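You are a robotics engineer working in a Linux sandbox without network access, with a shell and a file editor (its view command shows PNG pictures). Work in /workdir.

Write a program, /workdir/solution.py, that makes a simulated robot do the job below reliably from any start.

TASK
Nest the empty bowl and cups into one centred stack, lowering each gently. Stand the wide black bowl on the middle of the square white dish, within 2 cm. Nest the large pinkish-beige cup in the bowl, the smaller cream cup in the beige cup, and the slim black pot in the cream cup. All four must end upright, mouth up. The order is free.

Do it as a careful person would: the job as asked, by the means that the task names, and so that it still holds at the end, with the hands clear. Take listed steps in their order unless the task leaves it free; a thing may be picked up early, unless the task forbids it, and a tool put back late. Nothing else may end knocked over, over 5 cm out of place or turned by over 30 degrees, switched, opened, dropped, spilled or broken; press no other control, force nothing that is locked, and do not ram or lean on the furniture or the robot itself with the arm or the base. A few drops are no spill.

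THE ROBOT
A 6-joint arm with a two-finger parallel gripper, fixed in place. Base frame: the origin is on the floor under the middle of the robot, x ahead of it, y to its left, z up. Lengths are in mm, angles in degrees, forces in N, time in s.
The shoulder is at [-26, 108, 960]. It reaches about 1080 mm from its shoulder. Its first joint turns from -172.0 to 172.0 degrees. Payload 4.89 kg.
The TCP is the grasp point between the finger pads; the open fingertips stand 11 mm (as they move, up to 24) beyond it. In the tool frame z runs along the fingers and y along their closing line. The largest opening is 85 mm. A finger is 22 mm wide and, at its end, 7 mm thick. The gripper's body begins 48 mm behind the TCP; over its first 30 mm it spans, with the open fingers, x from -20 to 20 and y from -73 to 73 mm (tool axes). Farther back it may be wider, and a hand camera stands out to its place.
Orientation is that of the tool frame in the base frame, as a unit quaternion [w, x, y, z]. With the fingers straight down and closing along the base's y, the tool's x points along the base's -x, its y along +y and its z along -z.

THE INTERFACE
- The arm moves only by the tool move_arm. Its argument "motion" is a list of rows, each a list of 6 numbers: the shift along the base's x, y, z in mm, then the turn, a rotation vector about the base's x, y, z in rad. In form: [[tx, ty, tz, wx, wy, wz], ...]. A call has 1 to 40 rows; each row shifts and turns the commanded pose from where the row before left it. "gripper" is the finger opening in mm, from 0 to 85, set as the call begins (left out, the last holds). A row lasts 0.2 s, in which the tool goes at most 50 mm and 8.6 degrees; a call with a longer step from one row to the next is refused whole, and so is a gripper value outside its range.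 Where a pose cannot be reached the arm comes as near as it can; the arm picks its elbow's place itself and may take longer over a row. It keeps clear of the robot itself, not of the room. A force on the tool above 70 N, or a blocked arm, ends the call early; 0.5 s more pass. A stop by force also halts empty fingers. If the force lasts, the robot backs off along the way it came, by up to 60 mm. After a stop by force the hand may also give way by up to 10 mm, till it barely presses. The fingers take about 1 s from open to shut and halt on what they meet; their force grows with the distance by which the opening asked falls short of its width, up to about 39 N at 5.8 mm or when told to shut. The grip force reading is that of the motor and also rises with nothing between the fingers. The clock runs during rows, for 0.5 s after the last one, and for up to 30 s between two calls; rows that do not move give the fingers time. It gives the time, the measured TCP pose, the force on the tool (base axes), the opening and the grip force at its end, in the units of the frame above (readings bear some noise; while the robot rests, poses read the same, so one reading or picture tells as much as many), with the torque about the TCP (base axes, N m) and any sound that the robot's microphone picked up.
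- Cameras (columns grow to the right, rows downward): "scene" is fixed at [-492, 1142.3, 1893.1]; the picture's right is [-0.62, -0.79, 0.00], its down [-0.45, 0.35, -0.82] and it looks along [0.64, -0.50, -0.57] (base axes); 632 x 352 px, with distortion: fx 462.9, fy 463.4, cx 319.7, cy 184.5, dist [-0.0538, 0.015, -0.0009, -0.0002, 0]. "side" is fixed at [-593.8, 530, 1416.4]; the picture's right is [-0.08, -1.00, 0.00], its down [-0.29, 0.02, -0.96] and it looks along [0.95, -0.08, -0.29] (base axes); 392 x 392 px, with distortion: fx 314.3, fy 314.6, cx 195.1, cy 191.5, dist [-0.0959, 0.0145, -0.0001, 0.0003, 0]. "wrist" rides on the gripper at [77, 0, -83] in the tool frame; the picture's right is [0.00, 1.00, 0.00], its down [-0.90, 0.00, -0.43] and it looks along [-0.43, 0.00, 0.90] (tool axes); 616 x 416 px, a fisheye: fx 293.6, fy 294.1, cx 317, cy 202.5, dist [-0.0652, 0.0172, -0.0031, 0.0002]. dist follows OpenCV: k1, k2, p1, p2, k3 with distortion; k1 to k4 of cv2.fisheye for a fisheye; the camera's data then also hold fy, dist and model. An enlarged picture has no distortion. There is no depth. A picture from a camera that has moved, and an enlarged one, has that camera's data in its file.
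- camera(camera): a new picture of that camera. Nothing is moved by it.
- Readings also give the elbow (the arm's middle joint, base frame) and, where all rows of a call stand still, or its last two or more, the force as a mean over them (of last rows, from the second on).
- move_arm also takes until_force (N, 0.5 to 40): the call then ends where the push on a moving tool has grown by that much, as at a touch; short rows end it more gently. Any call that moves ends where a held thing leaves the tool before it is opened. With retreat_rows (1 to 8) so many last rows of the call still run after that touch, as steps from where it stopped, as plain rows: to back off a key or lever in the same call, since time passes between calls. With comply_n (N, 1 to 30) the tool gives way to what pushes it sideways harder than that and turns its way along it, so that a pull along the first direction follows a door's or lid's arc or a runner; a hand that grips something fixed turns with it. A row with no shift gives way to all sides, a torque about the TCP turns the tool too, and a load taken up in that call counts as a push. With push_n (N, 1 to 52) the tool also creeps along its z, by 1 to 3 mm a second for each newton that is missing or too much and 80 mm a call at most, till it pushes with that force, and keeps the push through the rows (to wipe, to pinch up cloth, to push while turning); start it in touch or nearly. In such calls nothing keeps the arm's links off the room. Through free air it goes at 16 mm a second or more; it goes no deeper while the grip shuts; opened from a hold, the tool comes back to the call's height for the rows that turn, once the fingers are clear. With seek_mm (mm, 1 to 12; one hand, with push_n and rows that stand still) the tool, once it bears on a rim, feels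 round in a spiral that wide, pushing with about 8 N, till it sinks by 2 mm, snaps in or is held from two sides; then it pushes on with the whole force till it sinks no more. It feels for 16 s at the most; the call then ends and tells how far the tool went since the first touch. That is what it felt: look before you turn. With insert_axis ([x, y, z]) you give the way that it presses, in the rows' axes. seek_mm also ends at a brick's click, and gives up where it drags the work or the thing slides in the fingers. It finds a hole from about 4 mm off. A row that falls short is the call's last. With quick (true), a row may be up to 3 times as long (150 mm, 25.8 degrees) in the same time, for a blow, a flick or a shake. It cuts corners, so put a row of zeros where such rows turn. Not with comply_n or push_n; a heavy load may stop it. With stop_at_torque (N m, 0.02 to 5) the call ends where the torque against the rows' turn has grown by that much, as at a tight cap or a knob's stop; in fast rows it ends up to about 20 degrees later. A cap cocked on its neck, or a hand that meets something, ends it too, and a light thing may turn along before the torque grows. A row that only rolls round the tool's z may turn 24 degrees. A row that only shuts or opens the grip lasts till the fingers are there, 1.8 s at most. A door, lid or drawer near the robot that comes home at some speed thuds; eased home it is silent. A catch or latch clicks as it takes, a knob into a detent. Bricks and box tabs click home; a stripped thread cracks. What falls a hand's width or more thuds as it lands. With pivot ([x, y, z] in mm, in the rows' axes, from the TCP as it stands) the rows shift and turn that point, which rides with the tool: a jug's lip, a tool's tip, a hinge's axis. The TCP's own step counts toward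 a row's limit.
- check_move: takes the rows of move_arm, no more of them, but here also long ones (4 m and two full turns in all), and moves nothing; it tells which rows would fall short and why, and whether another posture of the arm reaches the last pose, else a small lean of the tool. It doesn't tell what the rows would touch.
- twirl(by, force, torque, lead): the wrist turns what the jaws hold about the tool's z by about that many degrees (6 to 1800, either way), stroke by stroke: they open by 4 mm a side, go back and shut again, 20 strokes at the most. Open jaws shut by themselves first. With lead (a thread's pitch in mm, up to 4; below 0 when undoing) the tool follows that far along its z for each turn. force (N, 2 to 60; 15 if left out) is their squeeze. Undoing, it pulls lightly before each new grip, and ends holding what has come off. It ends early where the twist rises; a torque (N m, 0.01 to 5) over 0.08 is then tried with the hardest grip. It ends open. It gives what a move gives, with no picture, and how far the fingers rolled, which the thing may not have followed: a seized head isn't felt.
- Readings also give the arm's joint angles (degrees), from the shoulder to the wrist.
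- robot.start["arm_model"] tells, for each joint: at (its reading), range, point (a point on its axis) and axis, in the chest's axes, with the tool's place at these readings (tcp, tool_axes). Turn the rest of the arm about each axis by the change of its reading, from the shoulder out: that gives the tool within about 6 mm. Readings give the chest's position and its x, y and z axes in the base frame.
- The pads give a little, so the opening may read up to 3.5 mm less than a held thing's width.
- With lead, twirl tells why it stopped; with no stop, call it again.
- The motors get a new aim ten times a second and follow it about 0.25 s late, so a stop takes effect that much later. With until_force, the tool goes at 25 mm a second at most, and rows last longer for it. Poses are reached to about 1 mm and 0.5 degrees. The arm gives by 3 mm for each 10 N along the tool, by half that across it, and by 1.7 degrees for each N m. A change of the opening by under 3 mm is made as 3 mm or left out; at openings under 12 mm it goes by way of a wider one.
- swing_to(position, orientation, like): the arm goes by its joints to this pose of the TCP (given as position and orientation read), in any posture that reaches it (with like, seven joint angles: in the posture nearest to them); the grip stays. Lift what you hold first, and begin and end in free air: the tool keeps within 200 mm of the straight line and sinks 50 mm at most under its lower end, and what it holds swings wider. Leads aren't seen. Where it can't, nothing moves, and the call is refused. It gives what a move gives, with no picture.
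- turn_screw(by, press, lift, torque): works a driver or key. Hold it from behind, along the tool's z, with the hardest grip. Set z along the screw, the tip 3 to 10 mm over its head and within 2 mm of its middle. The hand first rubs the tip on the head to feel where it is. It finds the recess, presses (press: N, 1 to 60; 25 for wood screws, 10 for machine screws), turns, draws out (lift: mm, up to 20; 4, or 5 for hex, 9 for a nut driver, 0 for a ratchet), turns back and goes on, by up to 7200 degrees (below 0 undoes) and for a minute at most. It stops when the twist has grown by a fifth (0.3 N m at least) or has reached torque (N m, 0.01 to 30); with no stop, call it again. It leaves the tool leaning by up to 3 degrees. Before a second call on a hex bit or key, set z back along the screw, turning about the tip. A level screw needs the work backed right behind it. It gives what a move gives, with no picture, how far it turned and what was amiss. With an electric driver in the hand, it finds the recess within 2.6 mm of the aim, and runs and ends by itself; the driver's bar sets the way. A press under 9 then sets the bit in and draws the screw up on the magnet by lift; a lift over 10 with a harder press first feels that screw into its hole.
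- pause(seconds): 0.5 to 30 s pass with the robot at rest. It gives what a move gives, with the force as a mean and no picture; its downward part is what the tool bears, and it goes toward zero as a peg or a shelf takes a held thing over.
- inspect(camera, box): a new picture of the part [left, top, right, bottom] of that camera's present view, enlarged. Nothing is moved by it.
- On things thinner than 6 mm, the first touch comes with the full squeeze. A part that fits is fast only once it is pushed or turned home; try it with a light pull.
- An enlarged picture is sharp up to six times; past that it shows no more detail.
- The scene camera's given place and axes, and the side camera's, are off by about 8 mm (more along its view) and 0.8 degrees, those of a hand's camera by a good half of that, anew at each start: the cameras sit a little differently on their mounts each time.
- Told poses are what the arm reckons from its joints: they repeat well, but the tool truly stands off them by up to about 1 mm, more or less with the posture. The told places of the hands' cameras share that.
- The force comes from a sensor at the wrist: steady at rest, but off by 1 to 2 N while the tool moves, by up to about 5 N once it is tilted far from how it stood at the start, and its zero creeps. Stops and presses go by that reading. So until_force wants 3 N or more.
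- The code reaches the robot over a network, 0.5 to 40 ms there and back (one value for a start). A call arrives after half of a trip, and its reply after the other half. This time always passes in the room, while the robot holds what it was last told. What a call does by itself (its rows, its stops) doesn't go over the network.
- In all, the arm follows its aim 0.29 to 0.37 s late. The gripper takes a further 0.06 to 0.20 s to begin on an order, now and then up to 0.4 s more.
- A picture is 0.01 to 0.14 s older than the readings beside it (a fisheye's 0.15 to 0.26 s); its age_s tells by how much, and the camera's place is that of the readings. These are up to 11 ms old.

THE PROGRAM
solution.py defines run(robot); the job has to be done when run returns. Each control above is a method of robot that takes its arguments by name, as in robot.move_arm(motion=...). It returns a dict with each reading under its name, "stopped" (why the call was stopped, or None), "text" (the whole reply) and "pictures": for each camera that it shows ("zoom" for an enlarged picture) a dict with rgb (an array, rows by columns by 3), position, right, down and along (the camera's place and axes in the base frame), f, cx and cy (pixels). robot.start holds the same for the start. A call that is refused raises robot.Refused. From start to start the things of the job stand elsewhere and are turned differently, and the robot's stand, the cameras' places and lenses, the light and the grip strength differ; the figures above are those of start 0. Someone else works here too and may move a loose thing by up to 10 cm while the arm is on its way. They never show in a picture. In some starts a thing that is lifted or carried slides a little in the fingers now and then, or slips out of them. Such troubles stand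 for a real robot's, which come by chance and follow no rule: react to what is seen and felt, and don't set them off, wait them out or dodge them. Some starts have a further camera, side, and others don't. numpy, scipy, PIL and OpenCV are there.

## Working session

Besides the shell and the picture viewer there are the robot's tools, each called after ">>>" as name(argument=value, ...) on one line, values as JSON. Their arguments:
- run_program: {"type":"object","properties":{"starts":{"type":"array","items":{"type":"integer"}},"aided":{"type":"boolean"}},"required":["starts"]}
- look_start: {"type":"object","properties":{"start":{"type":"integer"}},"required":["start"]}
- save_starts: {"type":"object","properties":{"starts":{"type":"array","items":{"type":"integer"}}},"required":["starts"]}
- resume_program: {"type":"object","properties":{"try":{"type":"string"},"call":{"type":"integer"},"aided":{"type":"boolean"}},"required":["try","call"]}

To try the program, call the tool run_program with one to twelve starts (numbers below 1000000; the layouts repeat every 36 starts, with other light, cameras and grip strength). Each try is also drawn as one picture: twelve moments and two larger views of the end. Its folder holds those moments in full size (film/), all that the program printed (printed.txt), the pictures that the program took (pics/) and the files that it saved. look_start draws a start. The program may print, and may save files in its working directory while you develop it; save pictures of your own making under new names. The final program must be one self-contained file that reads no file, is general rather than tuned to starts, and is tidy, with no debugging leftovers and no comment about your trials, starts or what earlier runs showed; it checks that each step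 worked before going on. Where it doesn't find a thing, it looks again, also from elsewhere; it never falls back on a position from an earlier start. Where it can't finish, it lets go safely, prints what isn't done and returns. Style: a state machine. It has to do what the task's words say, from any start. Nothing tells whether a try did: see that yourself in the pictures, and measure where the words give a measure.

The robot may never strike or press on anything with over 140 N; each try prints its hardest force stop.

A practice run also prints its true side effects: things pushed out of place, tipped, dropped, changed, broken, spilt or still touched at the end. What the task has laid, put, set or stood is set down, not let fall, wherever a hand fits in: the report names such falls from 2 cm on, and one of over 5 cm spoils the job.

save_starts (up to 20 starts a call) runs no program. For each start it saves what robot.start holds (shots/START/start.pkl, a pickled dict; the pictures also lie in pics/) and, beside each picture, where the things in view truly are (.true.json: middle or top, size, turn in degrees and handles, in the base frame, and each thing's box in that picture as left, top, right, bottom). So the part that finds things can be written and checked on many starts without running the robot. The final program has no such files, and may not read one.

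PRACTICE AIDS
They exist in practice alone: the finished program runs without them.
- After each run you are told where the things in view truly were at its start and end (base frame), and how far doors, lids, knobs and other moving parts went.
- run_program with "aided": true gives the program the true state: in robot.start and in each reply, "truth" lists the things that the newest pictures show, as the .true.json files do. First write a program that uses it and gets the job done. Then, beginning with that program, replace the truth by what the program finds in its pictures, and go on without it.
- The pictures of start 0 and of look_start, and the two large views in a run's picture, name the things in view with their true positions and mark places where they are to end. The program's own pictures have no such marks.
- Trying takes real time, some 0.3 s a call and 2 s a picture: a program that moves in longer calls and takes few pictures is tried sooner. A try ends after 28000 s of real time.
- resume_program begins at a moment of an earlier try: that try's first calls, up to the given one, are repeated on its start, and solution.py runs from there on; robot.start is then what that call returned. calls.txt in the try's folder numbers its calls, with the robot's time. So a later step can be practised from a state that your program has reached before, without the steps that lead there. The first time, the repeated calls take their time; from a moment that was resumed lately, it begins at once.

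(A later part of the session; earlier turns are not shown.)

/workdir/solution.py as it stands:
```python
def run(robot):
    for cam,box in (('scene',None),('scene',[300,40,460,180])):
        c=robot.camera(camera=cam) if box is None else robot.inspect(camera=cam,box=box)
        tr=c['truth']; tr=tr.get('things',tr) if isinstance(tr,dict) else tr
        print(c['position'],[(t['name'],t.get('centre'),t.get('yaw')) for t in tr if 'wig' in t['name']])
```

```bash
cd /workdir && cp dev/main.py solution.py && cat -n dev/main.py | sed -n 1,520p
```

```text
     1	"""Nests the black bowl, the beige cup, the cream cup and the black pot on the white dish.
     2	
     3	The wrist camera is calibrated on the counter's grain. Each thing is found by laying its outline
     4	over the pictures, and is lowered until the wrist feels it stand. Units are mm, degrees and N.
     5	"""
     6	from collections import Counter, namedtuple
     7	from itertools import combinations, product
     8	
     9	import cv2
    10	import numpy as np
    11	from scipy.optimize import least_squares
    12	from scipy.spatial.transform import Rotation
    13	
    14	# The things: outer radius (for the dish, half the side) at the top and at the base, height, floor.
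    15	Thing = namedtuple("Thing", "name top base height floor")
    16	DISH = Thing("white dish", 54.8, 50.0, 14.0, 4.0)
    17	BOWL = Thing("black bowl", 51.5, 43.3, 60.0, 5.0)
    18	BEIGE = Thing("beige cup", 35.6, 29.9, 95.0, 5.0)
    19	CREAM = Thing("cream cup", 27.6, 23.5, 75.0, 5.0)
    20	POT = Thing("black pot", 21.6, 18.2, 100.0, 5.0)
    21	STACK = (DISH, BOWL, BEIGE, CREAM, POT)
    22	TALL = (BEIGE, CREAM, POT)      # these can come to lie on their side
    23	WALL = 2.7
    24	COUNTER = 880.0         # height of the top on which they stand
    25	
    26	# Finger openings to come in, to hold and to let go, and how far the tips reach below the rim.
    27	# The bowl is pinched by its wall. The cream cup sinks below the beige one's rim, so it is held
    28	# from inside. The pot is held by the end that will stand out of the stack, and is let go so
    29	# narrowly that the fingertips cannot wedge in the beige cup's mouth.
    30	Grip = namedtuple("Grip", "enter hold leave depth")
    31	GRIPS = {BOWL: Grip(30, 0, 25, 30), BEIGE: Grip(85, 0, 85, 30),
    32	         CREAM: Grip(10, 30, 10, 17), POT: Grip(66, 0, 50, 15)}
    33	SLANT_GRIP = Grip(80, 0, 80, 40)
    34	
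    35	Calibration = namedtuple("Calibration", "mount grey")
    36	FIRST_GUESS = Calibration(np.zeros(6), np.full(3, 145.0))
    37	Sighting = namedtuple("Sighting", "foot yaw lying score shown")
    38	Pose = namedtuple("Pose", "position tool")
    39	
    40	UP = np.array([0.0, 0.0, 1.0])
    41	FINGERS_DOWN = np.diag([-1.0, 1.0, -1.0])
    42	CAMERA = np.array([77.0, 0.0, -83.0])
    43	BODY = np.array([(0, 0, -90, 45), (80, 0, -95, 22), (-48, 0, -100, 25), (0, 0, -160, 45)])   # x, y, z, radius
    44	UPPER_ARM, FOREARM, MAX_STRETCH = 425.0, 392.0, 806.0
    45	FREE_HEIGHT = 170.0     # of the empty hand over the counter, between two places
    46	CARRY_HEIGHT = 130.0    # of a carried thing's foot over the counter
    47	MIN_SCORE = 0.24        # edge support from which an outline counts as seen
    48	OFF_CENTRE = 6.0        # by which a thing may stand off the middle of the one below it
    49	MAX_VISITS = 10         # of one state for one thing
    50	
    51	
    52	class Stuck(Exception):
    53	    """The job cannot go on."""
    54	
    55	
    56	def best_of(options, reason):
    57	    """The option whose first entry is highest, without that entry; Stuck if none is possible."""
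    58	    options = [option for option in options if option[0] > -np.inf]
    59	    if not options:
    60	        raise Stuck(reason)
    61	    return max(options, key=lambda option: option[0])[1:]
    62	
    63	
    64	# ---------------------------------------------------------------- geometry
    65	
    66	def unit(vectors):
    67	    return vectors / (np.linalg.norm(vectors, axis=-1, keepdims=True) + 1e-12)
    68	
    69	
    70	def apart(a, b):
    71	    """Horizontal distance."""
    72	    return np.linalg.norm((a - b)[..., :2], axis=-1)
    73	
    74	
    75	def bearing(vector):
    76	    return np.degrees(np.arctan2(vector[1], vector[0]))
    77	
    78	
    79	def wrapped(angle):
    80	    return (angle + 180.0) % 360.0 - 180.0
    81	
    82	
    83	def rotation(axis, angles):
    84	    """Matrix of a turn about the axis "x", "y" or "z"; a stack of them for several angles."""
    85	    return Rotation.from_rotvec(np.multiply.outer(angles, np.eye(3)["xyz".index(axis)]), degrees=True).as_matrix()
    86	
    87	
    88	def tool_axes(heading, slant=0.0, roll=0.0):
    89	    """Fingers down and closing across the heading, their tips slanted towards it."""
    90	    return rotation("z", heading) @ FINGERS_DOWN @ rotation("x", roll) @ rotation("y", -slant)
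    91	
    92	
    93	def heading_of(tool):
    94	    return bearing(tool[:, 1]) - 90.0
    95	
    96	
    97	def fingertip(opening):
    98	    """How far the fingertips stand beyond the TCP."""
    99	    return np.interp(opening, [0, 20, 44, 60, 72, 85], [24, 23.8, 21.7, 18.7, 15.5, 11])
   100	
   101	
   102	def ring(radius, height, radians):
   103	    return np.stack([radius * np.cos(radians), radius * np.sin(radians), np.full_like(radians, height)], -1)
   104	
   105	
   106	def plan_grid(low, high, pitch, height):
   107	    x, y = np.meshgrid(np.arange(low[0], high[0], pitch), np.arange(low[1], high[1], pitch), indexing="ij")
   108	    return np.stack([x, y, np.full_like(x, height)], -1)
   109	
   110	
   111	def footprint(thing):
   112	    """Radius of the circle that the thing covers."""
   113	    return 1.35 * thing.top if thing is DISH else thing.top
   114	
   115	
   116	def lying_frame(thing):
   117	    """Base and axes of a vessel that lies on its side, its middle over the origin and its mouth towards x."""
   118	    axes = rotation("y", np.degrees(np.arctan2(thing.height, thing.top - thing.base)))
   119	    return UP * (thing.top + thing.base) / 2 - axes[:, 2] * thing.height / 2, axes
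   120	
   121	
   122	def hand_on(thing, grip, heading, slant):
   123	    """The poses, from the foot of the upright thing, in which the hand takes it with that grip."""
   124	    tips = UP * (thing.height - grip.depth)
   125	    if thing is BOWL:
   126	        wall = thing.top - WALL / 2 - (thing.top - thing.base) * grip.depth / thing.height
   127	        for side in (1, -1):
   128	            tool = tool_axes(heading, slant, 7.0 * side)
   129	            yield Pose(tips + side * wall * tool_axes(heading)[:, 1] - fingertip(0) * tool[:, 2], tool)
   130	    else:
   131	        tool = tool_axes(heading, slant)
   132	        yield Pose(tips + 12 * UP - (fingertip(grip.hold or 2 * thing.top) - 12) * tool[:, 2], tool)
   133	
   134	
   135	# ---------------------------------------------------------------- pictures
   136	
   137	def sample(image, pixels):
   138	    """The image's values at the given pixels, zero outside it."""
   139	    flat = pixels.reshape(-1, 2).astype(np.float32)
   140	    rows = np.pad(flat, ((0, -len(flat) % 1024), (0, 0))).reshape(-1, 1024, 2)
   141	    values = cv2.remap(image, rows, None, cv2.INTER_LINEAR).reshape(-1, *image.shape[2:])
   142	    return values[:len(flat)].reshape(pixels.shape[:-1] + image.shape[2:])
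   143	
   144	
   145	class View:
   146	    """A picture of the wrist camera, with the place from which it was taken."""
   147	
   148	    def __init__(self, picture, hand, opening, calibration):
   149	        self.picture, self.hand, self.opening = picture, hand, opening
   150	        self.rgb = np.asarray(picture["rgb"], np.float32)
   151	        axes = np.array([picture["right"], picture["down"], picture["along"]], float).T
   152	        self.told = np.array(picture["position"], float), Rotation.from_matrix(axes).as_matrix()
   153	        self.adopt(calibration)
   154	
   155	    def placed(self, mount):
   156	        """The camera's position and axes, given its shift and turn on the mount."""
   157	        eye, axes = self.told
   158	        return eye + axes @ mount[:3], axes @ Rotation.from_rotvec(mount[3:], degrees=True).as_matrix()
   159	
   160	    def adopt(self, calibration):
   161	        """Takes over a calibration and marks what the lens shows clear of the fingers."""
   162	        self.eye, self.axes = self.placed(calibration.mount)
   163	        self.grey, self.maps = calibration.grey, {}
   164	        self.clear = np.zeros(self.rgb.shape[:2], np.float32)
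   165	        cv2.circle(self.clear, (round(self.picture["cx"]), round(self.picture["cy"])), round(self.picture["f"]), 1, -1)
   166	        self.clear[:2] = self.clear[-2:] = 0
   167	        tip, gap = fingertip(self.opening), self.opening / 2
   168	        finger = (((-11, 11), (gap, gap + 7), (tip - 8, tip)),
   169	                  ((-11, 11), (gap, gap + 14), (tip - 42, tip - 7)),
   170	                  ((-14, 14), (gap + 2, gap + 20), (tip - 80, tip - 42)),
   171	                  ((-16, 16), (20, 75), (-90, tip - 68)))
   172	        for side, spans in product((1, -1), finger):
   173	            box = np.array(list(product(*(np.linspace(*span, 5) for span in spans)))) * [1, side, 1]
   174	            self.hide(self.hand.position + box @ self.hand.tool.T)
   175	
   176	    def hide(self, points):
   177	        """Marks the part of the picture that lies behind a convex body."""
   178	        hull = cv2.convexHull(np.round(self.project(points)).astype(np.int32))
   179	        cv2.fillConvexPoly(self.clear, hull, 0)
   180	        cv2.polylines(self.clear, [hull], True, 0, 4)
   181	
   182	    def project(self, points):
   183	        lens = self.picture
   184	        x, y, z = np.moveaxis(((points - self.eye) @ self.axes).astype(np.float32), -1, 0)
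   185	        off_axis = np.hypot(x, y) + 1e-6
   186	        angle = np.minimum(np.arctan2(off_axis, z), 1.5)
   187	        scale = angle * np.polyval(np.float32([*lens["dist"][3::-1], 1.0]), angle * angle) / off_axis
   188	        return np.stack([lens["f"] * x * scale + lens["cx"], lens["fy"] * y * scale + lens["cy"]], -1) - 0.5
   189	
   190	    def edges(self, spread):
   191	        """Strength (up to 1) times the cosine and sine of twice each edge's direction."""
   192	        if spread not in self.maps:
   193	            light_and_hue = np.float32([[0.33, 0.33, 0.33], [1.5, -1.5, 0.0], [0.6, 0.6, -1.2]])
   194	            image = cv2.GaussianBlur(self.rgb @ light_and_hue.T, (0, 0), 0.7)
   195	            gx, gy = (cv2.Sobel(image, -1, *order, scale=1 / 8) for order in ((1, 0), (0, 1)))
   196	            xx, yy, xy = (gx * gx).sum(2), (gy * gy).sum(2), (gx * gy).sum(2)
   197	            size = np.sqrt(xx + yy) + 1e-6
   198	            field = np.dstack([yy - xx, -2 * xy]) / (size * (size + 12))[..., None]
   199	            self.maps[spread] = cv2.GaussianBlur(field, (0, 0), spread)
   200	        return self.maps[spread]
   201	
   202	    def paint(self, thing):
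   203	        """Where the picture has the thing's colour, judged against the counter's grey."""
   204	        if thing not in self.maps:
   205	            red, green, blue = np.moveaxis(cv2.GaussianBlur(self.rgb, (0, 0), 1.2) / self.grey, -1, 0)
   206	            light = (red + green + blue) / 3 + 1e-3
   207	            pink, yellow = (red - green) / light, (green - blue) / light
   208	            if thing is DISH:
   209	                mask = (light > 1.0) & (np.abs(pink) < 0.09) & (np.abs(yellow) < 0.09)
   210	            elif thing is BEIGE:
   211	                mask = (light > 0.15) & (pink > 0.055) & (pink > 0.9 * yellow) & (yellow > -0.02)
   212	            elif thing is CREAM:
   213	                mask = (light > 0.15) & (yellow > 0.04) & (yellow > pink) & (pink > -0.03)
   214	            else:
   215	                mask = light < 0.6
   216	            self.maps[thing] = mask.astype(np.float32)
   217	        return self.maps[thing]
   218	
   219	
   220	# ---------------------------------------------------------------- calibration
   221	
   222	def grain(view, grid):
   223	    """The fine texture of the counter in plan view, and where the view shows it well."""
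   224	    pixels = view.project(grid)
   225	    plan = sample(np.log(view.rgb.mean(2) + 8), pixels)
   226	    detail = cv2.GaussianBlur(plan, (0, 0), 0.8) - cv2.GaussianBlur(plan, (0, 0), 3)
   227	    steep = np.linalg.norm(grid - view.eye, axis=-1) < 1.6 * (view.eye[2] - grid[..., 2])
   228	    return np.clip(detail, -0.08, 0.08), steep & (sample(view.clear, pixels) > 0.5)
   229	
   230	
   231	def grain_matches(first, second, reach, half=12):
   232	    """Cells of the first plan view, and by how many cells their texture is shifted in the second."""
   233	    cells, shifts, far = [], [], half + reach
   234	    shared = (first[1] & second[1])[far:-far:2 * half, far:-far:2 * half]
   235	    for a, b in np.argwhere(shared) * 2 * half + far:
   236	        patch = first[0][a - half:a + half + 1, b - half:b + half + 1]
   237	        if not 0.004 < patch.std() < 0.04:
   238	            continue
   239	        fit = cv2.matchTemplate(second[0][a - far:a + far + 1, b - far:b + far + 1], patch, cv2.TM_CCOEFF_NORMED)
   240	        i, j = np.unravel_index(fit.argmax(), fit.shape)
   241	        if fit[i, j] > 0.6 and min(i, j) > 0 and max(i, j) < 2 * reach:
   242	            peak = [(u - w) / (2 * (u - 2 * v + w) - 1e-9) for u, v, w in (fit[i - 1:i + 2, j], fit[i, j - 1:j + 2])]
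   243	            cells.append((a, b))
   244	            shifts.append((i - reach + peak[0], j - reach + peak[1], 0.0))
   245	    return np.array(cells), np.array(shifts)
   246	
   247	
   248	def ray_misses(mount, pairs):
   249	    """How far matched rays miss each other on the counter, for an error of the camera's mount."""
   250	    misses = [mount / [10, 10, 10, 1, 1, 1]]
   251	    for (first, rays), (second, seen) in pairs:
   252	        eye, axes = first.placed(mount)
   253	        rays = rays @ axes.T
   254	        spots = eye + rays * (COUNTER - eye[2]) / rays[:, 2:]
   255	        eye, axes = second.placed(mount)
   256	        misses.append(300 * (unit(spots - eye) @ axes - seen).ravel())
   257	    return np.concatenate(misses)
   258	
   259	
   260	def calibrate(views, pitch=1.5):
   261	    """The camera's error on its mount and the counter's colour; None if too little matches."""
   262	    eyes = np.array([view.eye for view in views])
   263	    grid = plan_grid(eyes.min(0) - 300, eyes.max(0) + 300, pitch, COUNTER)
   264	    mount = FIRST_GUESS.mount
   265	    for reach in (18, 3):
   266	        plans = [(view, grain(view, grid)) for view in views]
   267	        pairs, colours = [], []
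   268	        for (first, first_plan), (second, second_plan) in combinations(plans, 2):
   269	            cells, shifts = grain_matches(first_plan, second_plan, reach)
   270	            if len(cells):
   271	                spots = grid[cells[:, 0], cells[:, 1]]
   272	                pairs.append([(view, unit(points - view.eye) @ view.axes)
   273	                              for view, points in ((first, spots), (second, spots + shifts * pitch))])
   274	                colours.extend(sample(first.rgb, first.project(spots)))
   275	        if len(colours) < 60:
   276	            return None
   277	        for loss in ("soft_l1", "cauchy"):
   278	            mount = least_squares(ray_misses, mount, loss=loss, f_scale=0.4, args=(pairs,)).x
   279	        calibration = Calibration(mount, np.median(colours, axis=0))
   280	        for view in views:
   281	            view.adopt(calibration)
   282	    return calibration
   283	
   284	
   285	# ---------------------------------------------------------------- finding things
   286	
   287	def vessel_outline(thing, eyes, n):
   288	    """Curves that a vessel shows to each of the eyes, in its own frame, with their segments' weights."""
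   289	    facing = np.arctan2(eyes[:, 1:2], eyes[:, :1])
   290	    cone = thing.base + (thing.top - thing.base) * eyes[:, 2:] / thing.height
   291	    limb = np.arccos(np.clip(cone / (np.hypot(eyes[:, :1], eyes[:, 1:2]) + 1e-6), -1, 1))
   292	    sweep = np.linspace(-np.pi, np.pi, 4 * n + 1)
   293	    outside, near = limb > 0.3, np.abs(sweep[1:] + sweep[:-1]) / 2 < limb
   294	    above, below = eyes[:, 2:] > thing.height, eyes[:, 2:] < 0
   295	    lip = np.where(near, *{BOWL: (1.0, 0.0), POT: (2.0, 1.4)}.get(thing, (1.0, 0.7)))
   296	    curves = [(ring(thing.top, thing.height, facing + sweep), np.where(above, 1.0 - 0.6 * near, near)),
   297	              (ring(thing.top - WALL, thing.height, facing + sweep), above * lip),
   298	              (ring(thing.base, 0.0, facing + limb * np.linspace(-1, 1, 2 * n + 1)), outside)]
   299	    if below.any():
   300	        curves.append((ring(thing.base, 0.0, facing + sweep), below & ~near))
   301	    share = np.linspace(0, 1, n + 1)[:, None]
   302	    for side in (facing + limb, facing - limb):
   303	        low, high = ring(thing.base, 0.0, side), ring(thing.top, thing.height, side)
   304	        curves.append((low + share * (high - low), outside))
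   305	    if thing in (BEIGE, CREAM):
   306	        floor, eye = ring(thing.base - WALL, thing.floor, facing + sweep), eyes[:, None]
   307	        mouth = floor + (eye - floor) * (thing.height - thing.floor) / np.maximum(eye[..., 2:] - thing.floor, 1)
   308	        shows = above & (np.hypot(mouth[..., 0], mouth[..., 1]) < thing.top - WALL - 1)
   309	        curves.append((floor, shows[:, 1:] & shows[:, :-1]))
   310	    return curves
   311	
   312	
   313	def lying_outline(thing, eyes, n):
   314	    """The same for a vessel on its side."""
   315	    base, axes = lying_frame(thing)
   316	    return [(base + points @ axes.T, weight) for points, weight in vessel_outline(thing, (eyes - base) @ axes, n)]
   317	
   318	
   319	def dish_outline(thing, eyes, n):
   320	    """The same for the square dish."""
   321	    curves = []
   322	    for out in ring(1.0, 0.0, np.arange(4) * np.pi / 2):
   323	        side = out + np.linspace(-0.78, 0.78, n + 1)[None, :, None] * np.cross(UP, out)
   324	        outside = (eyes @ out - thing.top > 0.35 * eyes[:, 2])[:, None]
   325	        curves += [(side * thing.top + UP * thing.height, 1.0),
   326	                   (side * (thing.top - WALL) + UP * thing.height, 0.3),
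   327	                   (side * thing.base, outside)]
   328	    return curves
   329	
   330	
   331	def rate(views, thing, feet, yaws, spread, n, lying=False):
   332	    """For each pose, the mean edge support of its outline, and how many outlines' worth are in sight."""
   333	    outline = dish_outline if thing is DISH else lying_outline if lying else vessel_outline
   334	    turns = rotation("z", np.atleast_1d(yaws))
   335	    total = shown = 0.0
   336	    for view in views:
   337	        eyes = ((view.eye - feet)[:, None] @ turns)[:, 0]
   338	        support = seen = whole = 0.0
   339	        for points, weight in outline(thing, eyes, n):
   340	            pixels = view.project(feet[:, None] + points @ turns.transpose(0, 2, 1))
   341	            middle = (pixels[:, 1:] + pixels[:, :-1]) / 2
   342	            dx, dy = np.moveaxis(np.diff(pixels, axis=1), -1, 0)
   343	            length = np.hypot(dx, dy) + 1e-6
   344	            field, clear = sample(view.edges(spread), middle), weight * sample(view.clear, middle)
   345	            support += (clear * (field[..., 0] * (dx * dx - dy * dy) + field[..., 1] * 2 * dx * dy) / length).sum(1)
   346	            seen += (clear * length).sum(1)
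   347	            whole += (weight * length).sum(1)
   348	        total, shown = total + support / whole, shown + seen / whole
   349	    return total / (shown + 0.15), shown
   350	
   351	
   352	def tone(views, thing, feet, lying):
   353	    """For each place, the share of the thing's body that has its colour in the views."""
   354	    height = thing.floor if thing is DISH else thing.top if lying else thing.height
   355	    body = feet[:, None] + ring(0.65 * thing.top, height * np.linspace(0.5, 1.0, 10), np.arange(10) * 2.4)
   356	    right = seen = 0.0
   357	    for view in views:
   358	        pixels, paint = view.project(body), view.paint(thing)
   359	        if lying and thing in (BEIGE, CREAM):       # a pale side that faces the lamps looks white
   360	            paint = np.maximum(paint, view.paint(DISH))
   361	        clear = sample(view.clear, pixels)
   362	        right, seen = right + (clear * sample(paint, pixels)).mean(1), seen + clear.mean(1)
   363	    return right / (seen + 0.1)
   364	
   365	
   366	def refine(views, thing, foot, yaw=0.0, lying=False, free_height=False):
   367	    """The best fit of the outline within a few mm of a place."""
   368	    span = np.arange(-2.0, 3.0)
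   369	    rises, turns = span if free_height else [0], 1.5 * span if lying or thing is DISH else [0]
   370	    moves = np.array(list(product(span, span, rises, turns)))
   371	    pose = np.r_[foot, yaw]
   372	    for step in (2.0, 1.0, 0.5, 0.25):
   373	        poses = pose + moves * step
   374	        scores, shown = rate(views, thing, poses[:, :3], poses[:, 3], 1.5 if step > 1 else 0.5, 16, lying)
   375	        best = scores.argmax()
   376	        pose = poses[best]
   377	    return Sighting(pose[:3], pose[3], lying, scores[best], shown[best])
   378	
   379	
   380	def convincing(thing, sighting):
   381	    """Whether the fit is good enough. Oblong clutter resembles a lying cup, so that needs more."""
   382	    margin = (0.04 if thing is POT else 0.08) if sighting.lying else 0.0
   383	    return sighting.score > MIN_SCORE + margin and sighting.shown > 0.4
   384	
   385	
   386	def sightings(views, thing, feet, lying):
   387	    """The convincing sightings of the thing at the given places, each with its worth."""
   388	    feet = feet[tone(views, thing, feet, lying) > 0.45] if len(feet) else feet
   389	    if not len(feet):
   390	        return
   391	    yaws = np.arange(0.0, 360.0 if lying else 90.0 if thing is DISH else 1.0, 9.0)
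   392	    scores = np.array([rate(views, thing, feet, yaw, 2.0, 4, lying)[0] for yaw in yaws])
   393	    yaws, scores = yaws[scores.argmax(0)], scores.max(0)
   394	    for _ in range(5):
   395	        best = scores.argmax()
   396	        if scores[best] <= 0:
   397	            break
   398	        for flip in (0.0, 180.0) if lying else (0.0,):
   399	            sighting = refine(views, thing, feet[best], yaws[best] + flip, lying)
   400	            colour = tone(views, thing, sighting.foot[None], lying)[0]
   401	            if convincing(thing, sighting) and colour > 0.6:
   402	                yield sighting.score * colour, sighting
   403	        scores[apart(feet, feet[best]) < 12] = 0
   404	
   405	
   406	def find(views, thing, feet, may_lie):
   407	    """The best sighting of the thing at one of the given places, or None."""
   408	    found = [entry for lying in {False, may_lie} for entry in sightings(views, thing, feet, lying)]
   409	    return max(found, key=lambda entry: entry[0])[1] if found else None
   410	
   411	
   412	# ---------------------------------------------------------------- the arm
   413	
   414	class Arm:
   415	    """Moves of the tool, and the room that the hand and the links take."""
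   416	
   417	    def __init__(self, robot):
   418	        self.robot, self.reading = robot, robot.start
   419	        self.shoulder = np.add(robot.start["chest position"], robot.start["arm_model"]["point"][0])
   420	
   421	    @property
   422	    def pose(self):
   423	        w, x, y, z = self.reading["orientation"]
   424	        return Pose(np.array(self.reading["position"], float), Rotation.from_quat([x, y, z, w]).as_matrix())
   425	
   426	    @property
   427	    def opening(self):
   428	        return self.reading["opening"]
   429	
   430	    @property
   431	    def load_left(self):
   432	        return "left the tool" in (self.reading["stopped"] or "") or "thud" in self.reading["text"]
   433	
   434	    def azimuth(self, point):
   435	        return bearing(point - self.shoulder)
   436	
   437	    def polar(self, azimuth, radius, height):
   438	        return np.r_[self.shoulder[:2], 0.0] + rotation("z", azimuth) @ [radius, 0.0, height]
   439	
   440	    def wrist(self, pose):
   441	        """From the shoulder: the last wrist joint, the one before it, the forearm's end, and the elbow's axis."""
   442	        last = pose.position - 242 * pose.tool[:, 2] - self.shoulder
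   443	        swing = np.arctan2(last[1], last[0]) - np.arcsin(min(134 / np.hypot(*last[:2]), 1.0))
   444	        across = np.array([-np.sin(swing), np.cos(swing), 0.0])
   445	        middle = last - 100 * unit(np.cross(pose.tool[:, 2], across))
   446	        return last, middle, middle - 134 * across, across
   447	
   448	    def twist(self, pose):
   449	        """How far the hand is turned from facing away from the robot."""
   450	        return wrapped(heading_of(pose.tool) - self.azimuth(pose.position))
   451	
   452	    def clears_counter(self, pose):
   453	        """Whether the gripper's body and its camera stay well above the counter."""
   454	        return (pose.position[2] + BODY[:, :3] @ pose.tool[2] - BODY[:, 3]).min() > COUNTER + 15
   455	
   456	    def reaches(self, pose):
   457	        last, _, end, _ = self.wrist(pose)
   458	        return (np.hypot(*last[:2]) > 250 and np.linalg.norm(end) <= MAX_STRETCH
   459	                and abs(self.twist(pose)) < 140 and self.clears_counter(pose))
   460	
   461	    def drawn_in(self, pose):
   462	        """The pose, moved towards the robot as far as its reach demands."""
   463	        while np.linalg.norm(self.wrist(pose)[2]) > MAX_STRETCH + 2:
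   464	            pose = Pose(pose.position - unit((pose.position - self.shoulder) * [1, 1, 0]), pose.tool)
   465	        return pose
   466	
   467	    @staticmethod
   468	    def hand_balls(pose, opening):
   469	        """Balls (x, y, z, radius) that cover the gripper and its camera."""
   470	        tip, gap = fingertip(opening), opening / 2
   471	        balls = list(BODY)
   472	        for side in (1, -1):
   473	            balls += [(0, side * (gap + 5), tip - 10, 12), (0, side * (gap + 9), tip - 35, 14),
   474	                      (0, side * (40 + gap / 3), -60, 22)]
   475	        balls = np.array(balls, float)
   476	        return np.c_[pose.position + balls[:, :3] @ pose.tool.T, balls[:, 3]]
   477	
   478	    def link_balls(self, pose):
   479	        """Balls that cover the upper arm, the forearm and the wrist."""
   480	        last, middle, end, across = self.wrist(pose)
   481	        span = np.linalg.norm(end)
   482	        along = (UPPER_ARM ** 2 - FOREARM ** 2 + span ** 2) / (2 * span)
   483	        elbow = unit(end) * along + np.cross(unit(end), across) * np.sqrt(max(UPPER_ARM ** 2 - along ** 2, 0.0))
   484	        links = ((138 * across, elbow + 138 * across, 55), (elbow, end, 42), (end, middle, 45), (middle, last, 45))
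   485	        return np.array([(*(self.shoulder + point), radius)
   486	                         for start, stop, radius in links for point in np.linspace(start, stop, 12)])
   487	
   488	    def follow(self, path, **options):
   489	        """Goes through the poses and comes to rest; False if it ended at a touch or lost its load."""
   490	        path = [self.pose] + [self.drawn_in(pose) for pose in path]
   491	        rows = [np.r_[b.position - a.position, Rotation.from_matrix(b.tool @ a.tool.T).as_rotvec()].tolist()
   492	                for a, b in zip(path, path[1:])] + [[0.0] * 6] * 2
   493	        for first in range(0, len(rows), 40):
   494	            self.reading = self.robot.move_arm(motion=rows[first:first + 40], **options)
   495	            if self.reading["stopped"] or self.load_left:
   496	                if "until_force" not in options and not self.load_left:
   497	                    raise Stuck(f"the arm was {self.reading['stopped']}")
   498	                return False
   499	        return True
   500	
   501	    def straight(self, position, tool=None, step=20.0, **options):
   502	        """A straight move of so many mm a row."""
   503	        start = self.pose
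   504	        turn = Rotation.from_matrix((start.tool if tool is None else tool) @ start.tool.T).as_rotvec()
   505	        count = int(max(np.linalg.norm(position - start.position) / step, np.degrees(np.linalg.norm(turn)) / 7)) + 1
   506	        return self.follow([Pose(start.position + share * (position - start.position),
   507	                                 Rotation.from_rotvec(share * turn).as_matrix() @ start.tool)
   508	                            for share in np.arange(1, count + 1) / count], **options)
   509	
   510	    def rise(self, height, step=20.0):
   511	        position = self.pose.position
   512	        return position[2] > height - 3 or self.straight(np.r_[position[:2], height], step=step)
   513	
   514	    def travel(self, goal, step=35.0, **options):
   515	        """A move in an arc round the robot, on which the wrist turns the way that keeps it in range."""
   516	        ends, leans = [], []
   517	        for position, tool in (self.pose, goal):
   518	            azimuth, heading = self.azimuth(position), heading_of(tool)
   519	            ends.append(np.array([azimuth, apart(position, self.shoulder), position[2], wrapped(heading - azimuth)]))
   520	            leans.append(rotation("z", -heading) @ tool)
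```

```bash
cd /workdir && cat -n dev/main.py | sed -n 520,1000p
```

```text
   520	            leans.append(rotation("z", -heading) @ tool)
   521	        change, lean = ends[1] - ends[0], Rotation.from_matrix(leans[1] @ leans[0].T).as_rotvec()
   522	        length = np.linalg.norm([np.radians(change[0]) * max(ends[0][1], ends[1][1]), change[1], change[2]])
   523	        count = int(max(length / step, (abs(change[0] + change[3]) + np.degrees(np.linalg.norm(lean))) / 7.5)) + 1
   524	        path = []
   525	        for share in np.arange(1, count + 1) / count:
   526	            azimuth, radius, height, turn = ends[0] + share * change
   527	            tool = rotation("z", azimuth + turn) @ Rotation.from_rotvec(share * lean).as_matrix() @ leans[0]
   528	            path.append(Pose(self.polar(azimuth, radius, height), tool))
   529	        return self.follow(path, **options)
   530	
   531	    def fingers(self, opening):
   532	        self.reading = self.robot.move_arm(motion=[[0.0] * 6] * 3, gripper=float(opening))
   533	
   534	
   535	# ---------------------------------------------------------------- the job
   536	
   537	class Job:
   538	    """The state machine. Each state is a method that returns the next one."""
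   539	
   540	    def __init__(self, robot):
   541	        self.robot, self.arm = robot, Arm(robot)
   542	        self.calibration = FIRST_GUESS
   543	        self.places = {}        # each thing's foot, as last seen
   544	        self.unsure = set()     # things that were lost from sight or from the hand, and may have toppled
   545	        self.toppled = {}       # for each thing on its side, the heading of its mouth
   546	        self.vacated = []       # spots on the counter from which things were taken
   547	        self.back = None        # the direction in which the counter's clutter lies
   548	        self.rear = None        # how far that way a thing can be
   549	        self.nested = 1         # how many things of STACK are in place, the dish included
   550	        self.seated = set()     # things that were felt to stand on their seat
   551	        self.visits = Counter()
   552	        self.grip = None        # the grip in use
   553	        self.hold = None        # the hand's pose on the thing, from the upright thing's foot
   554	        self.held = None        # the held thing's foot in the tool frame
   555	
   556	    def run(self):
   557	        state = self.survey
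   558	        try:
   559	            while state:
   560	                self.visits[state, self.nested] += 1
   561	                if self.visits[state, self.nested] > MAX_VISITS:
   562	                    raise Stuck(f"the step '{state.__name__}' keeps failing")
   563	                state = state()
   564	        except (Stuck, self.robot.Refused) as reason:
   565	            self.give_up(reason)
   566	
   567	    @property
   568	    def thing(self):
   569	        return STACK[self.nested]
   570	
   571	    @property
   572	    def support(self):
   573	        return STACK[self.nested - 1]
   574	
   575	    @property
   576	    def seat(self):
   577	        """Where the present thing's foot stands once it is nested."""
   578	        return self.places[self.support] + UP * self.support.floor
   579	
   580	    def repeats(self, state):
   581	        """How often the state was entered before, for the present thing."""
   582	        return self.visits[state, self.nested] - 1
   583	
   584	    # ---- states
   585	
   586	    def survey(self):
   587	        """Looks over everything in reach, from other places each time, and finds what is not nested yet."""
   588	        again = self.repeats(self.survey)
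   589	        azimuths = np.arange(-54.0, 70.0, 20.0) + (0, 8, -6)[again % 3]
   590	        if self.arm.azimuth(self.arm.pose.position) > 6:
   591	            azimuths = azimuths[::-1]
   592	        views = [self.look_out(azimuth, 560 - 40 * (again % 3), 260 + 70 * (k % 2), 80 * (-1) ** (k + again))
   593	                 for k, azimuth in enumerate(azimuths)]
   594	        if self.calibration is FIRST_GUESS:
   595	            self.calibration = calibrate(views) or FIRST_GUESS
   596	        wanted = [thing for thing in (DISH, BEIGE, CREAM, BOWL, POT)
   597	                  if thing in STACK[self.nested:] or self.nested == 1]
   598	        for thing in wanted:
   599	            self.places.pop(thing, None)
   600	        missing = [thing.name for thing in wanted if not self.locate(views, thing, self.arm.shoulder, 1120)]
   601	        if self.calibration is FIRST_GUESS:
   602	            missing.insert(0, "counter's top")
   603	        if missing and again >= 3:
   604	            raise Stuck("I cannot find the " + " and the ".join(missing))
   605	        if missing:
   606	            print("Looking again for the " + " and the ".join(missing))
   607	            return self.survey
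   608	        if self.back is None:
   609	            feet = np.array(list(self.places.values()))[:, :2]
   610	            across = np.linalg.svd(feet - feet.mean(0))[2][1]
   611	            self.back = across * np.sign(across @ (feet.mean(0) - self.arm.shoulder[:2]))
   612	            self.rear = (feet @ self.back).max() + 170
   613	        return self.approach
   614	
   615	    def approach(self):
   616	        """Brings the hand over the thing, and makes sure in two pictures where it is."""
   617	        thing, expected, lying = self.thing, self.places[self.thing], self.thing in self.toppled
   618	        self.grip, self.hold = self.plan_grasp()
   619	        position, tool = self.grasp_pose(self.hold)
   620	        start = position - (40 if lying else 110) * tool[:, 2]
   621	        start[2] = max(start[2], COUNTER + FREE_HEIGHT)
   622	        far = self.look_from(Pose(start, tool), gripper=float(self.grip.enter))
   623	        if not self.locate([far], thing, expected, 130, expected[2]):
   624	            return self.search
   625	        near, facing = self.grasp_pose(self.hold)
   626	        if apart(near, position) > 12 or np.abs(facing - tool).max() > 0.3:
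   627	            print(f"The {thing.name} is not as it was last seen; coming in anew")
   628	            return self.approach
   629	        gap = (self.grip.depth + 16) / -tool[2, 2]
   630	        self.arm.straight(near - min(gap, 75) * facing[:, 2], facing)
   631	        close = self.look()
   632	        sighting = refine([close], thing, self.places[thing], self.toppled.get(thing, 0.0), lying)
   633	        if not convincing(thing, sighting) or apart(sighting.foot, self.places[thing]) > 4:
   634	            self.arm.straight(start)
   635	            return self.approach
   636	        self.note(thing, refine([far, close], thing, sighting.foot, sighting.yaw, lying))
   637	        return self.grasp
   638	
   639	    def grasp(self):
   640	        """Goes in gently and closes the grip."""
   641	        if self.arm.straight(*self.grasp_pose(self.hold), step=5, until_force=5):
   642	            self.arm.fingers(self.grip.hold)
   643	            width = 0 if self.thing is BOWL else 2 * self.thing.top
   644	            if self.grip.hold or (self.pinching() and abs(self.arm.opening - width) < 10):
   645	                position, tool = self.arm.pose
   646	                self.held = (self.stance()[0] - position) @ tool
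   647	                self.seated.discard(self.thing)
   648	                return self.lift
   649	            self.arm.fingers(self.grip.enter)
   650	        print(f"The fingers did not get round the {self.thing.name}")
   651	        self.withdraw()
   652	        return self.search
   653	
   654	    def lift(self):
   655	        """Lifts the thing a little and checks the hold."""
   656	        origin, lay = self.places[self.thing], self.toppled.pop(self.thing, None) is not None
   657	        if lay:
   658	            print(f"The {self.thing.name} lay on its side; turning it up")
   659	        elif origin[2] < COUNTER + 1:
   660	            self.vacated.append(origin)
   661	        if not (self.arm.rise(self.arm.pose.position[2] + 25, step=5)
   662	                and (self.pinching() if lay else self.holding(self.look()))):
   663	            return self.recover
   664	        if self.hold_depth() < 0.45 * self.grip.depth:
   665	            print(f"The {self.thing.name} has slid in the fingers; taking it anew")
   666	            self.put_down()
   667	            return self.approach
   668	        return self.stage if self.grip is SLANT_GRIP else self.carry
   669	
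   670	    def stage(self):
   671	        """Stands a slanted or badly held thing on a free spot, to take it anew from straight above."""
   672	        spots = [spot for spot in self.vacated + [self.places[self.thing]]
   673	                 if self.arm.reaches(Pose(spot + 230 * UP, tool_axes(self.arm.azimuth(spot))))
   674	                 and self.room(np.r_[spot + 50 * UP, self.thing.top][None], [self.thing]) > 10]
   675	        spot, tool = self.plan_placing(spots)
   676	        self.places[self.thing] = spot
   677	        if not self.bring_over(spot, tool) or not self.holding(self.look()):
   678	            return self.recover
   679	        self.put_down()
   680	        return self.approach
   681	
   682	    def carry(self):
   683	        """Carries the thing to the stack, and measures both in one picture."""
   684	        expected, again = self.places[self.support], self.repeats(self.carry)
   685	        _, tool = self.plan_placing([self.seat])
   686	        lookout = self.lookout(self.seat, tool, self.carry_height() + (0, 50, 100)[again % 3])
   687	        if not (self.arm.rise(self.carry_height(), step=8) and self.arm.travel(lookout, step=20)):
   688	            return self.recover
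   689	        view = self.look()
   690	        if not self.holding(view):
   691	            return self.recover
   692	        if not self.locate([view], self.support, expected, 140, expected[2]):
   693	            if again % 3 < 2:
   694	                return self.carry
   695	            print(f"The {self.support.name} is not in its place")
   696	            self.put_down()
   697	            if self.support is DISH:
   698	                return self.survey
   699	            self.nested -= 1
   700	            return self.check
   701	        shift = self.places[self.support] - expected
   702	        for lower in STACK[:self.nested - 1]:
   703	            self.places[lower] = self.places[lower] + shift
   704	        if np.linalg.norm(shift) > 12:
   705	            print(f"The {self.support.name} stands {np.linalg.norm(shift):.0f} mm from where it was")
   706	            return self.carry
   707	        return self.lower
   708	
   709	    def lower(self):
   710	        """Lowers the thing until it stands, and lets go only if that is at the height of its seat."""
   711	        if not self.bring_over(self.seat, self.arm.pose.tool):
   712	            return self.recover
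   713	        miss = self.touch_down(self.seat)
   714	        if self.arm.load_left:
   715	            return self.recover
   716	        if miss is None or miss > 4:
   717	            print(f"The {self.thing.name} did not come to rest on its seat")
   718	            return self.stage if self.repeats(self.lower) % 2 else self.carry
   719	        self.let_go()
   720	        self.seated.add(self.thing)
   721	        return self.check
   722	
   723	    def check(self):
   724	        """Looks into the stack from two sides: does the thing stand upright in its middle?"""
   725	        thing, seat, tool = self.thing, self.seat, tool_axes(self.arm.azimuth(self.seat))
   726	        views = [self.look_from(self.lookout(seat + side * tool[:, 1], tool, seat[2] + 200)) for side in (-30, 30)]
   727	        if not self.locate(views, thing, seat, 25, seat[2]):
   728	            return self.search
   729	        off = apart(self.places[thing], seat)
   730	        if off > OFF_CENTRE or thing not in self.seated:
   731	            print(f"The {thing.name} may not sit well; seating it anew")
   732	            return self.approach
   733	        print(f"The {thing.name} stands {off:.1f} mm from the middle of the {self.support.name}")
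   734	        self.nested += 1
   735	        return self.approach if self.nested < len(STACK) else self.finish
   736	
   737	    def recover(self):
   738	        """The thing is not in the hand as it should be: gets the hand free and looks for the thing."""
   739	        print(f"The {self.thing.name} has slipped")
   740	        self.robot.pause(seconds=1.5)
   741	        self.arm.fingers(0)
   742	        if self.pinching():
   743	            self.put_down()
   744	            return self.approach
   745	        position, tool = self.arm.pose
   746	        self.places[self.thing] = np.r_[(position + tool @ self.held)[:2], COUNTER]
   747	        self.held = None
   748	        return self.check if apart(self.places[self.thing], self.seat) < 110 else self.search
   749	
   750	    def search(self):
   751	        """Looks for the thing round its last place, from three sides."""
   752	        last = self.places[self.thing]
   753	        self.unsure.add(self.thing)
   754	        radius = np.clip(apart(last, self.arm.shoulder) - 60, 380, 760)
   755	        views = [self.look_out(self.arm.azimuth(last), radius, height, turn)
   756	                 for height, turn in ((240, 80), (290, 0), (240, -80))]
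   757	        return self.approach if self.locate(views, self.thing, last, 280) else self.survey
   758	
   759	    def finish(self):
   760	        self.arm.rise(COUNTER + 300)
   761	        print("Done: the bowl, both cups and the pot are nested on the dish")
   762	
   763	    def give_up(self, reason):
   764	        """Sets down what is held, clears the hand and tells what is left."""
   765	        try:
   766	            if self.held is not None:
   767	                self.put_down()
   768	            self.arm.rise(COUNTER + 250)
   769	        except (Stuck, self.robot.Refused) as trouble:
   770	            print(f"The hand could not be cleared: {trouble}")
   771	        left = ", ".join(thing.name for thing in STACK[self.nested:]) or "nothing"
   772	        print(f"Stopped, because {reason}. Not nested: {left}")
   773	
   774	    # ---- looking
   775	
   776	    def look(self):
   777	        picture = self.robot.camera(camera="wrist")["pictures"]["wrist"]
   778	        return View(picture, self.arm.pose, self.arm.opening, self.calibration)
   779	
   780	    def look_from(self, pose, **options):
   781	        """Goes to the pose with an empty hand, and looks."""
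   782	        self.arm.rise(COUNTER + FREE_HEIGHT)
   783	        self.arm.travel(pose, **options)
   784	        return self.look()
   785	
   786	    def look_out(self, azimuth, radius, height, turn):
   787	        """A view from high up, with the hand leaning outwards and turned about its fingers."""
   788	        tool = rotation("z", azimuth) @ rotation("y", -15.0) @ tool_axes(turn)
   789	        return self.look_from(Pose(self.arm.polar(azimuth, radius, COUNTER + height), tool))
   790	
   791	    @staticmethod
   792	    def lookout(point, tool, height):
   793	        """The pose at that height from which the camera sees the point past a held thing."""
   794	        ray, camera = tool[:, 2], tool @ CAMERA
   795	        return Pose(point - camera + ray * (height + camera[2] - point[2]) / ray[2], tool)
   796	
   797	    def locate(self, views, thing, centre, radius, height=COUNTER):
   798	        """Looks for the thing within the radius, and notes its place if it is found."""
   799	        feet = plan_grid(centre - radius, centre + radius, 4.0, height).reshape(-1, 3)
   800	        feet = feet[(apart(feet, centre) < radius) & (apart(feet, self.arm.shoulder) > 200)]
   801	        if self.back is not None:
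   802	            feet = feet[feet[:, :2] @ self.back < self.rear]
   803	        raised = height > COUNTER + 1
   804	        stacked = STACK[:self.nested + 1] if raised or thing is self.support else ()
   805	        for other, foot in self.places.items():
   806	            if other is not thing and other not in stacked:
   807	                feet = feet[apart(feet, foot) > thing.base + other.base - 5]
   808	        sighting = find(views, thing, feet, thing in self.unsure and thing in TALL and not raised)
   809	        if sighting:
   810	            self.note(thing, sighting)
   811	        else:
   812	            self.unsure.add(thing)
   813	        return sighting is not None
   814	
   815	    def note(self, thing, sighting):
   816	        self.places[thing] = sighting.foot
   817	        self.toppled.pop(thing, None)
   818	        if sighting.lying:
   819	            self.toppled[thing] = sighting.yaw
   820	
   821	    def pinching(self):
   822	        """Whether shut fingers are kept apart by something."""
   823	        return self.grip.hold == 0 and self.arm.opening > 1.0
   824	
   825	    def holding(self, view):
   826	        """Whether the thing hangs in the hand. If so, notes just where, and masks it in the view."""
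   827	        if self.grip.hold == 0 and not self.pinching():
   828	            return False
   829	        thing, (position, tool) = self.thing, view.hand
   830	        sideways = np.arange(-8.0, 9.0, 4.0)
   831	        feet = position + tool @ self.held + list(product(sideways, sideways, np.arange(-27.0, 13.0, 3.0)))
   832	        best = rate([view], thing, feet, 0.0, 2.0, 8)[0].argmax()
   833	        sighting = refine([view], thing, feet[best], free_height=True)
   834	        if sighting.score < 0.8 * MIN_SCORE or sighting.foot[2] < self.places[thing][2] + 4:
   835	            return False
   836	        self.held = (sighting.foot - position) @ tool
   837	        around = np.linspace(0, 2 * np.pi, 32)
   838	        view.hide(sighting.foot + np.r_[ring(thing.base, 0.0, around), ring(thing.top, thing.height, around)])
   839	        return True
   840	
   841	    def hold_depth(self):
   842	        """How far the fingertips reach below the held thing's rim."""
   843	        return self.thing.height + (self.hold.tool @ (self.held - UP * fingertip(self.arm.opening)))[2]
   844	
   845	    # ---- planning
   846	
   847	    def stance(self):
   848	        """The middle of the present thing's base, and its axes."""
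   849	        if self.thing not in self.toppled:
   850	            return self.places[self.thing], np.eye(3)
   851	        (base, axes), turn = lying_frame(self.thing), rotation("z", self.toppled[self.thing])
   852	        return self.places[self.thing] + turn @ base, turn @ axes
   853	
   854	    def grasp_pose(self, hold):
   855	        base, axes = self.stance()
   856	        return Pose(base + axes @ hold.position, axes @ hold.tool)
   857	
   858	    def room(self, balls, ignored):
   859	        """The least gap between the balls and the things."""
   860	        gaps = [np.inf]
   861	        for thing, foot in self.places.items():
   862	            if thing not in ignored:
   863	                beside = np.maximum(apart(balls[:, :3], foot) - footprint(thing), 0)
   864	                above = np.maximum(balls[:, 2] - foot[2] - thing.height, 0)
   865	                gaps.append((np.hypot(beside, above) - balls[:, 3]).min())
   866	        return min(gaps)
   867	
   868	    def merit(self, pose, opening, foot):
   869	        """Favours poses with room round the arm, the hand away from the clutter and the wrist little turned."""
   870	        hand = self.arm.hand_balls(pose, opening)
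   871	        balls = np.r_[hand, self.arm.link_balls(pose)]
   872	        ignored = STACK[:self.nested + 1] if foot[2] > COUNTER + 1 else [self.thing]
   873	        room = min(self.room(balls, ignored), self.rear + 30 - (balls[:, :2] @ self.back + balls[:, 3]).max())
   874	        low = hand[hand[:, 2] - hand[:, 3] < COUNTER + 110]
   875	        behind = np.max((low[:, :2] - foot[:2]) @ self.back + low[:, 3], initial=0.0)
   876	        return min(room, 25.0) - 0.2 * behind - 0.04 * abs(self.arm.twist(pose)) if room > -8 else -np.inf
   877	
   878	    def holds(self):
   879	        """The ways to take the thing, each as a cost, a grip and a pose on it.
   880	
   881	        A standing thing is taken as steeply as the arm's reach allows. A toppled one is taken
   882	        at a slant that keeps the hand off the counter both before and after it is turned up.
   883	        """
   884	        thing, azimuth = self.thing, self.arm.azimuth(self.places[self.thing])
   885	        if thing in self.toppled:
   886	            ways = [(0.3 * abs(slant - 45), heading, sign * slant)
   887	                    for slant in np.arange(25.0, 61.0, 5.0) for heading, sign in ((0.0, 1), (180.0, -1))]
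   888	        else:
   889	            ways = [(0.0, azimuth + turn, 0.0) for turn in np.arange(-90.0, 91.0, 15.0)]
   890	            ways += [(0.5 * slant, azimuth + turn, slant)
   891	                     for slant in np.arange(5.0, 66.0, 5.0) for turn in np.arange(-30.0, 31.0, 15.0)]
   892	        for cost, heading, slant in ways:
   893	            grip = SLANT_GRIP if slant and thing is not BOWL else GRIPS[thing]
   894	            for hold in hand_on(thing, grip, heading, slant):
   895	                if self.arm.clears_counter(Pose(hold.position + COUNTER * UP, hold.tool)):
   896	                    yield cost + 30 * (grip is SLANT_GRIP), grip, hold
   897	
   898	    def plan_grasp(self):
   899	        """The best grip and pose on the thing that the arm can get into."""
   900	        options = []
   901	        for cost, grip, hold in self.holds():
   902	            pose = self.grasp_pose(hold)
   903	            if self.arm.reaches(pose) and self.arm.reaches(Pose(pose.position + 35 * UP, pose.tool)):
   904	                options.append((self.merit(pose, grip.enter, self.places[self.thing]) - cost, grip, hold))
   905	        return best_of(options, f"the hand cannot get at the {self.thing.name}")
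   906	
   907	    def plan_placing(self, spots, headroom=CARRY_HEIGHT):
   908	        """The best of the spots for the held thing, and the tool's axes for setting it there upright."""
   909	        lean = rotation("z", -heading_of(self.hold.tool)) @ self.hold.tool
   910	        options = []
   911	        for spot, turn in product(spots, np.arange(-135.0, 136.0, 15.0)):
   912	            tool = rotation("z", self.arm.azimuth(spot) + turn) @ lean
   913	            pose = Pose(spot - tool @ self.held, tool)
   914	            poses = [pose, Pose(pose.position + headroom * UP, tool)]
   915	            if spot[2] > COUNTER + 1:
   916	                poses.append(self.lookout(spot, tool, self.carry_height()))
   917	            if all(map(self.arm.reaches, poses)):
   918	                options.append((self.merit(pose, self.grip.leave, spot), spot, tool))
   919	        return best_of(options, f"there is no place in reach for the {self.thing.name}")
   920	
   921	    # ---- handling
   922	
   923	    def carry_height(self):
   924	        """The TCP's height at which the held thing passes over all others."""
   925	        return COUNTER + CARRY_HEIGHT - (self.hold.tool @ self.held)[2]
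   926	
   927	    def bring_over(self, spot, tool):
   928	        """Carries the held thing to right above a spot; False if it slipped out."""
   929	        above = Pose(np.r_[(spot - tool @ self.held)[:2], self.carry_height()], tool)
   930	        return self.arm.rise(above.position[2], step=8) and self.arm.travel(above, step=20)
   931	
   932	    def touch_down(self, spot):
   933	        """Lowers the held thing until it is borne. Tells how high over the spot, or None if nothing bore it."""
   934	        tool = self.arm.pose.tool
   935	        down = spot - tool @ self.held
   936	        free = self.arm.pose.position[2] < down[2] + 10 or self.arm.straight(down + 10 * UP, step=5, until_force=4)
   937	        if free and self.arm.straight(down - 14 * UP, step=1.5, until_force=3):
   938	            return None
   939	        return self.arm.pose.position[2] - down[2]
   940	
   941	    def put_down(self):
   942	        """Stands the held thing on its last place and lets go of it."""
   943	        spot, (position, tool) = self.places[self.thing], self.arm.pose
   944	        if apart(position + tool @ self.held, spot) > 12:
   945	            self.bring_over(*self.plan_placing([spot], headroom=0.0))
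   946	        self.touch_down(spot)
   947	        self.let_go()
   948	
   949	    def let_go(self):
   950	        self.arm.fingers(self.grip.leave)
   951	        self.held = None
   952	        self.withdraw()
   953	
   954	    def withdraw(self):
   955	        position, tool = self.arm.pose
   956	        self.arm.straight(position - 70 * tool[:, 2], step=10)
   957	
   958	
   959	def run(robot):
   960	    Job(robot).run()
```

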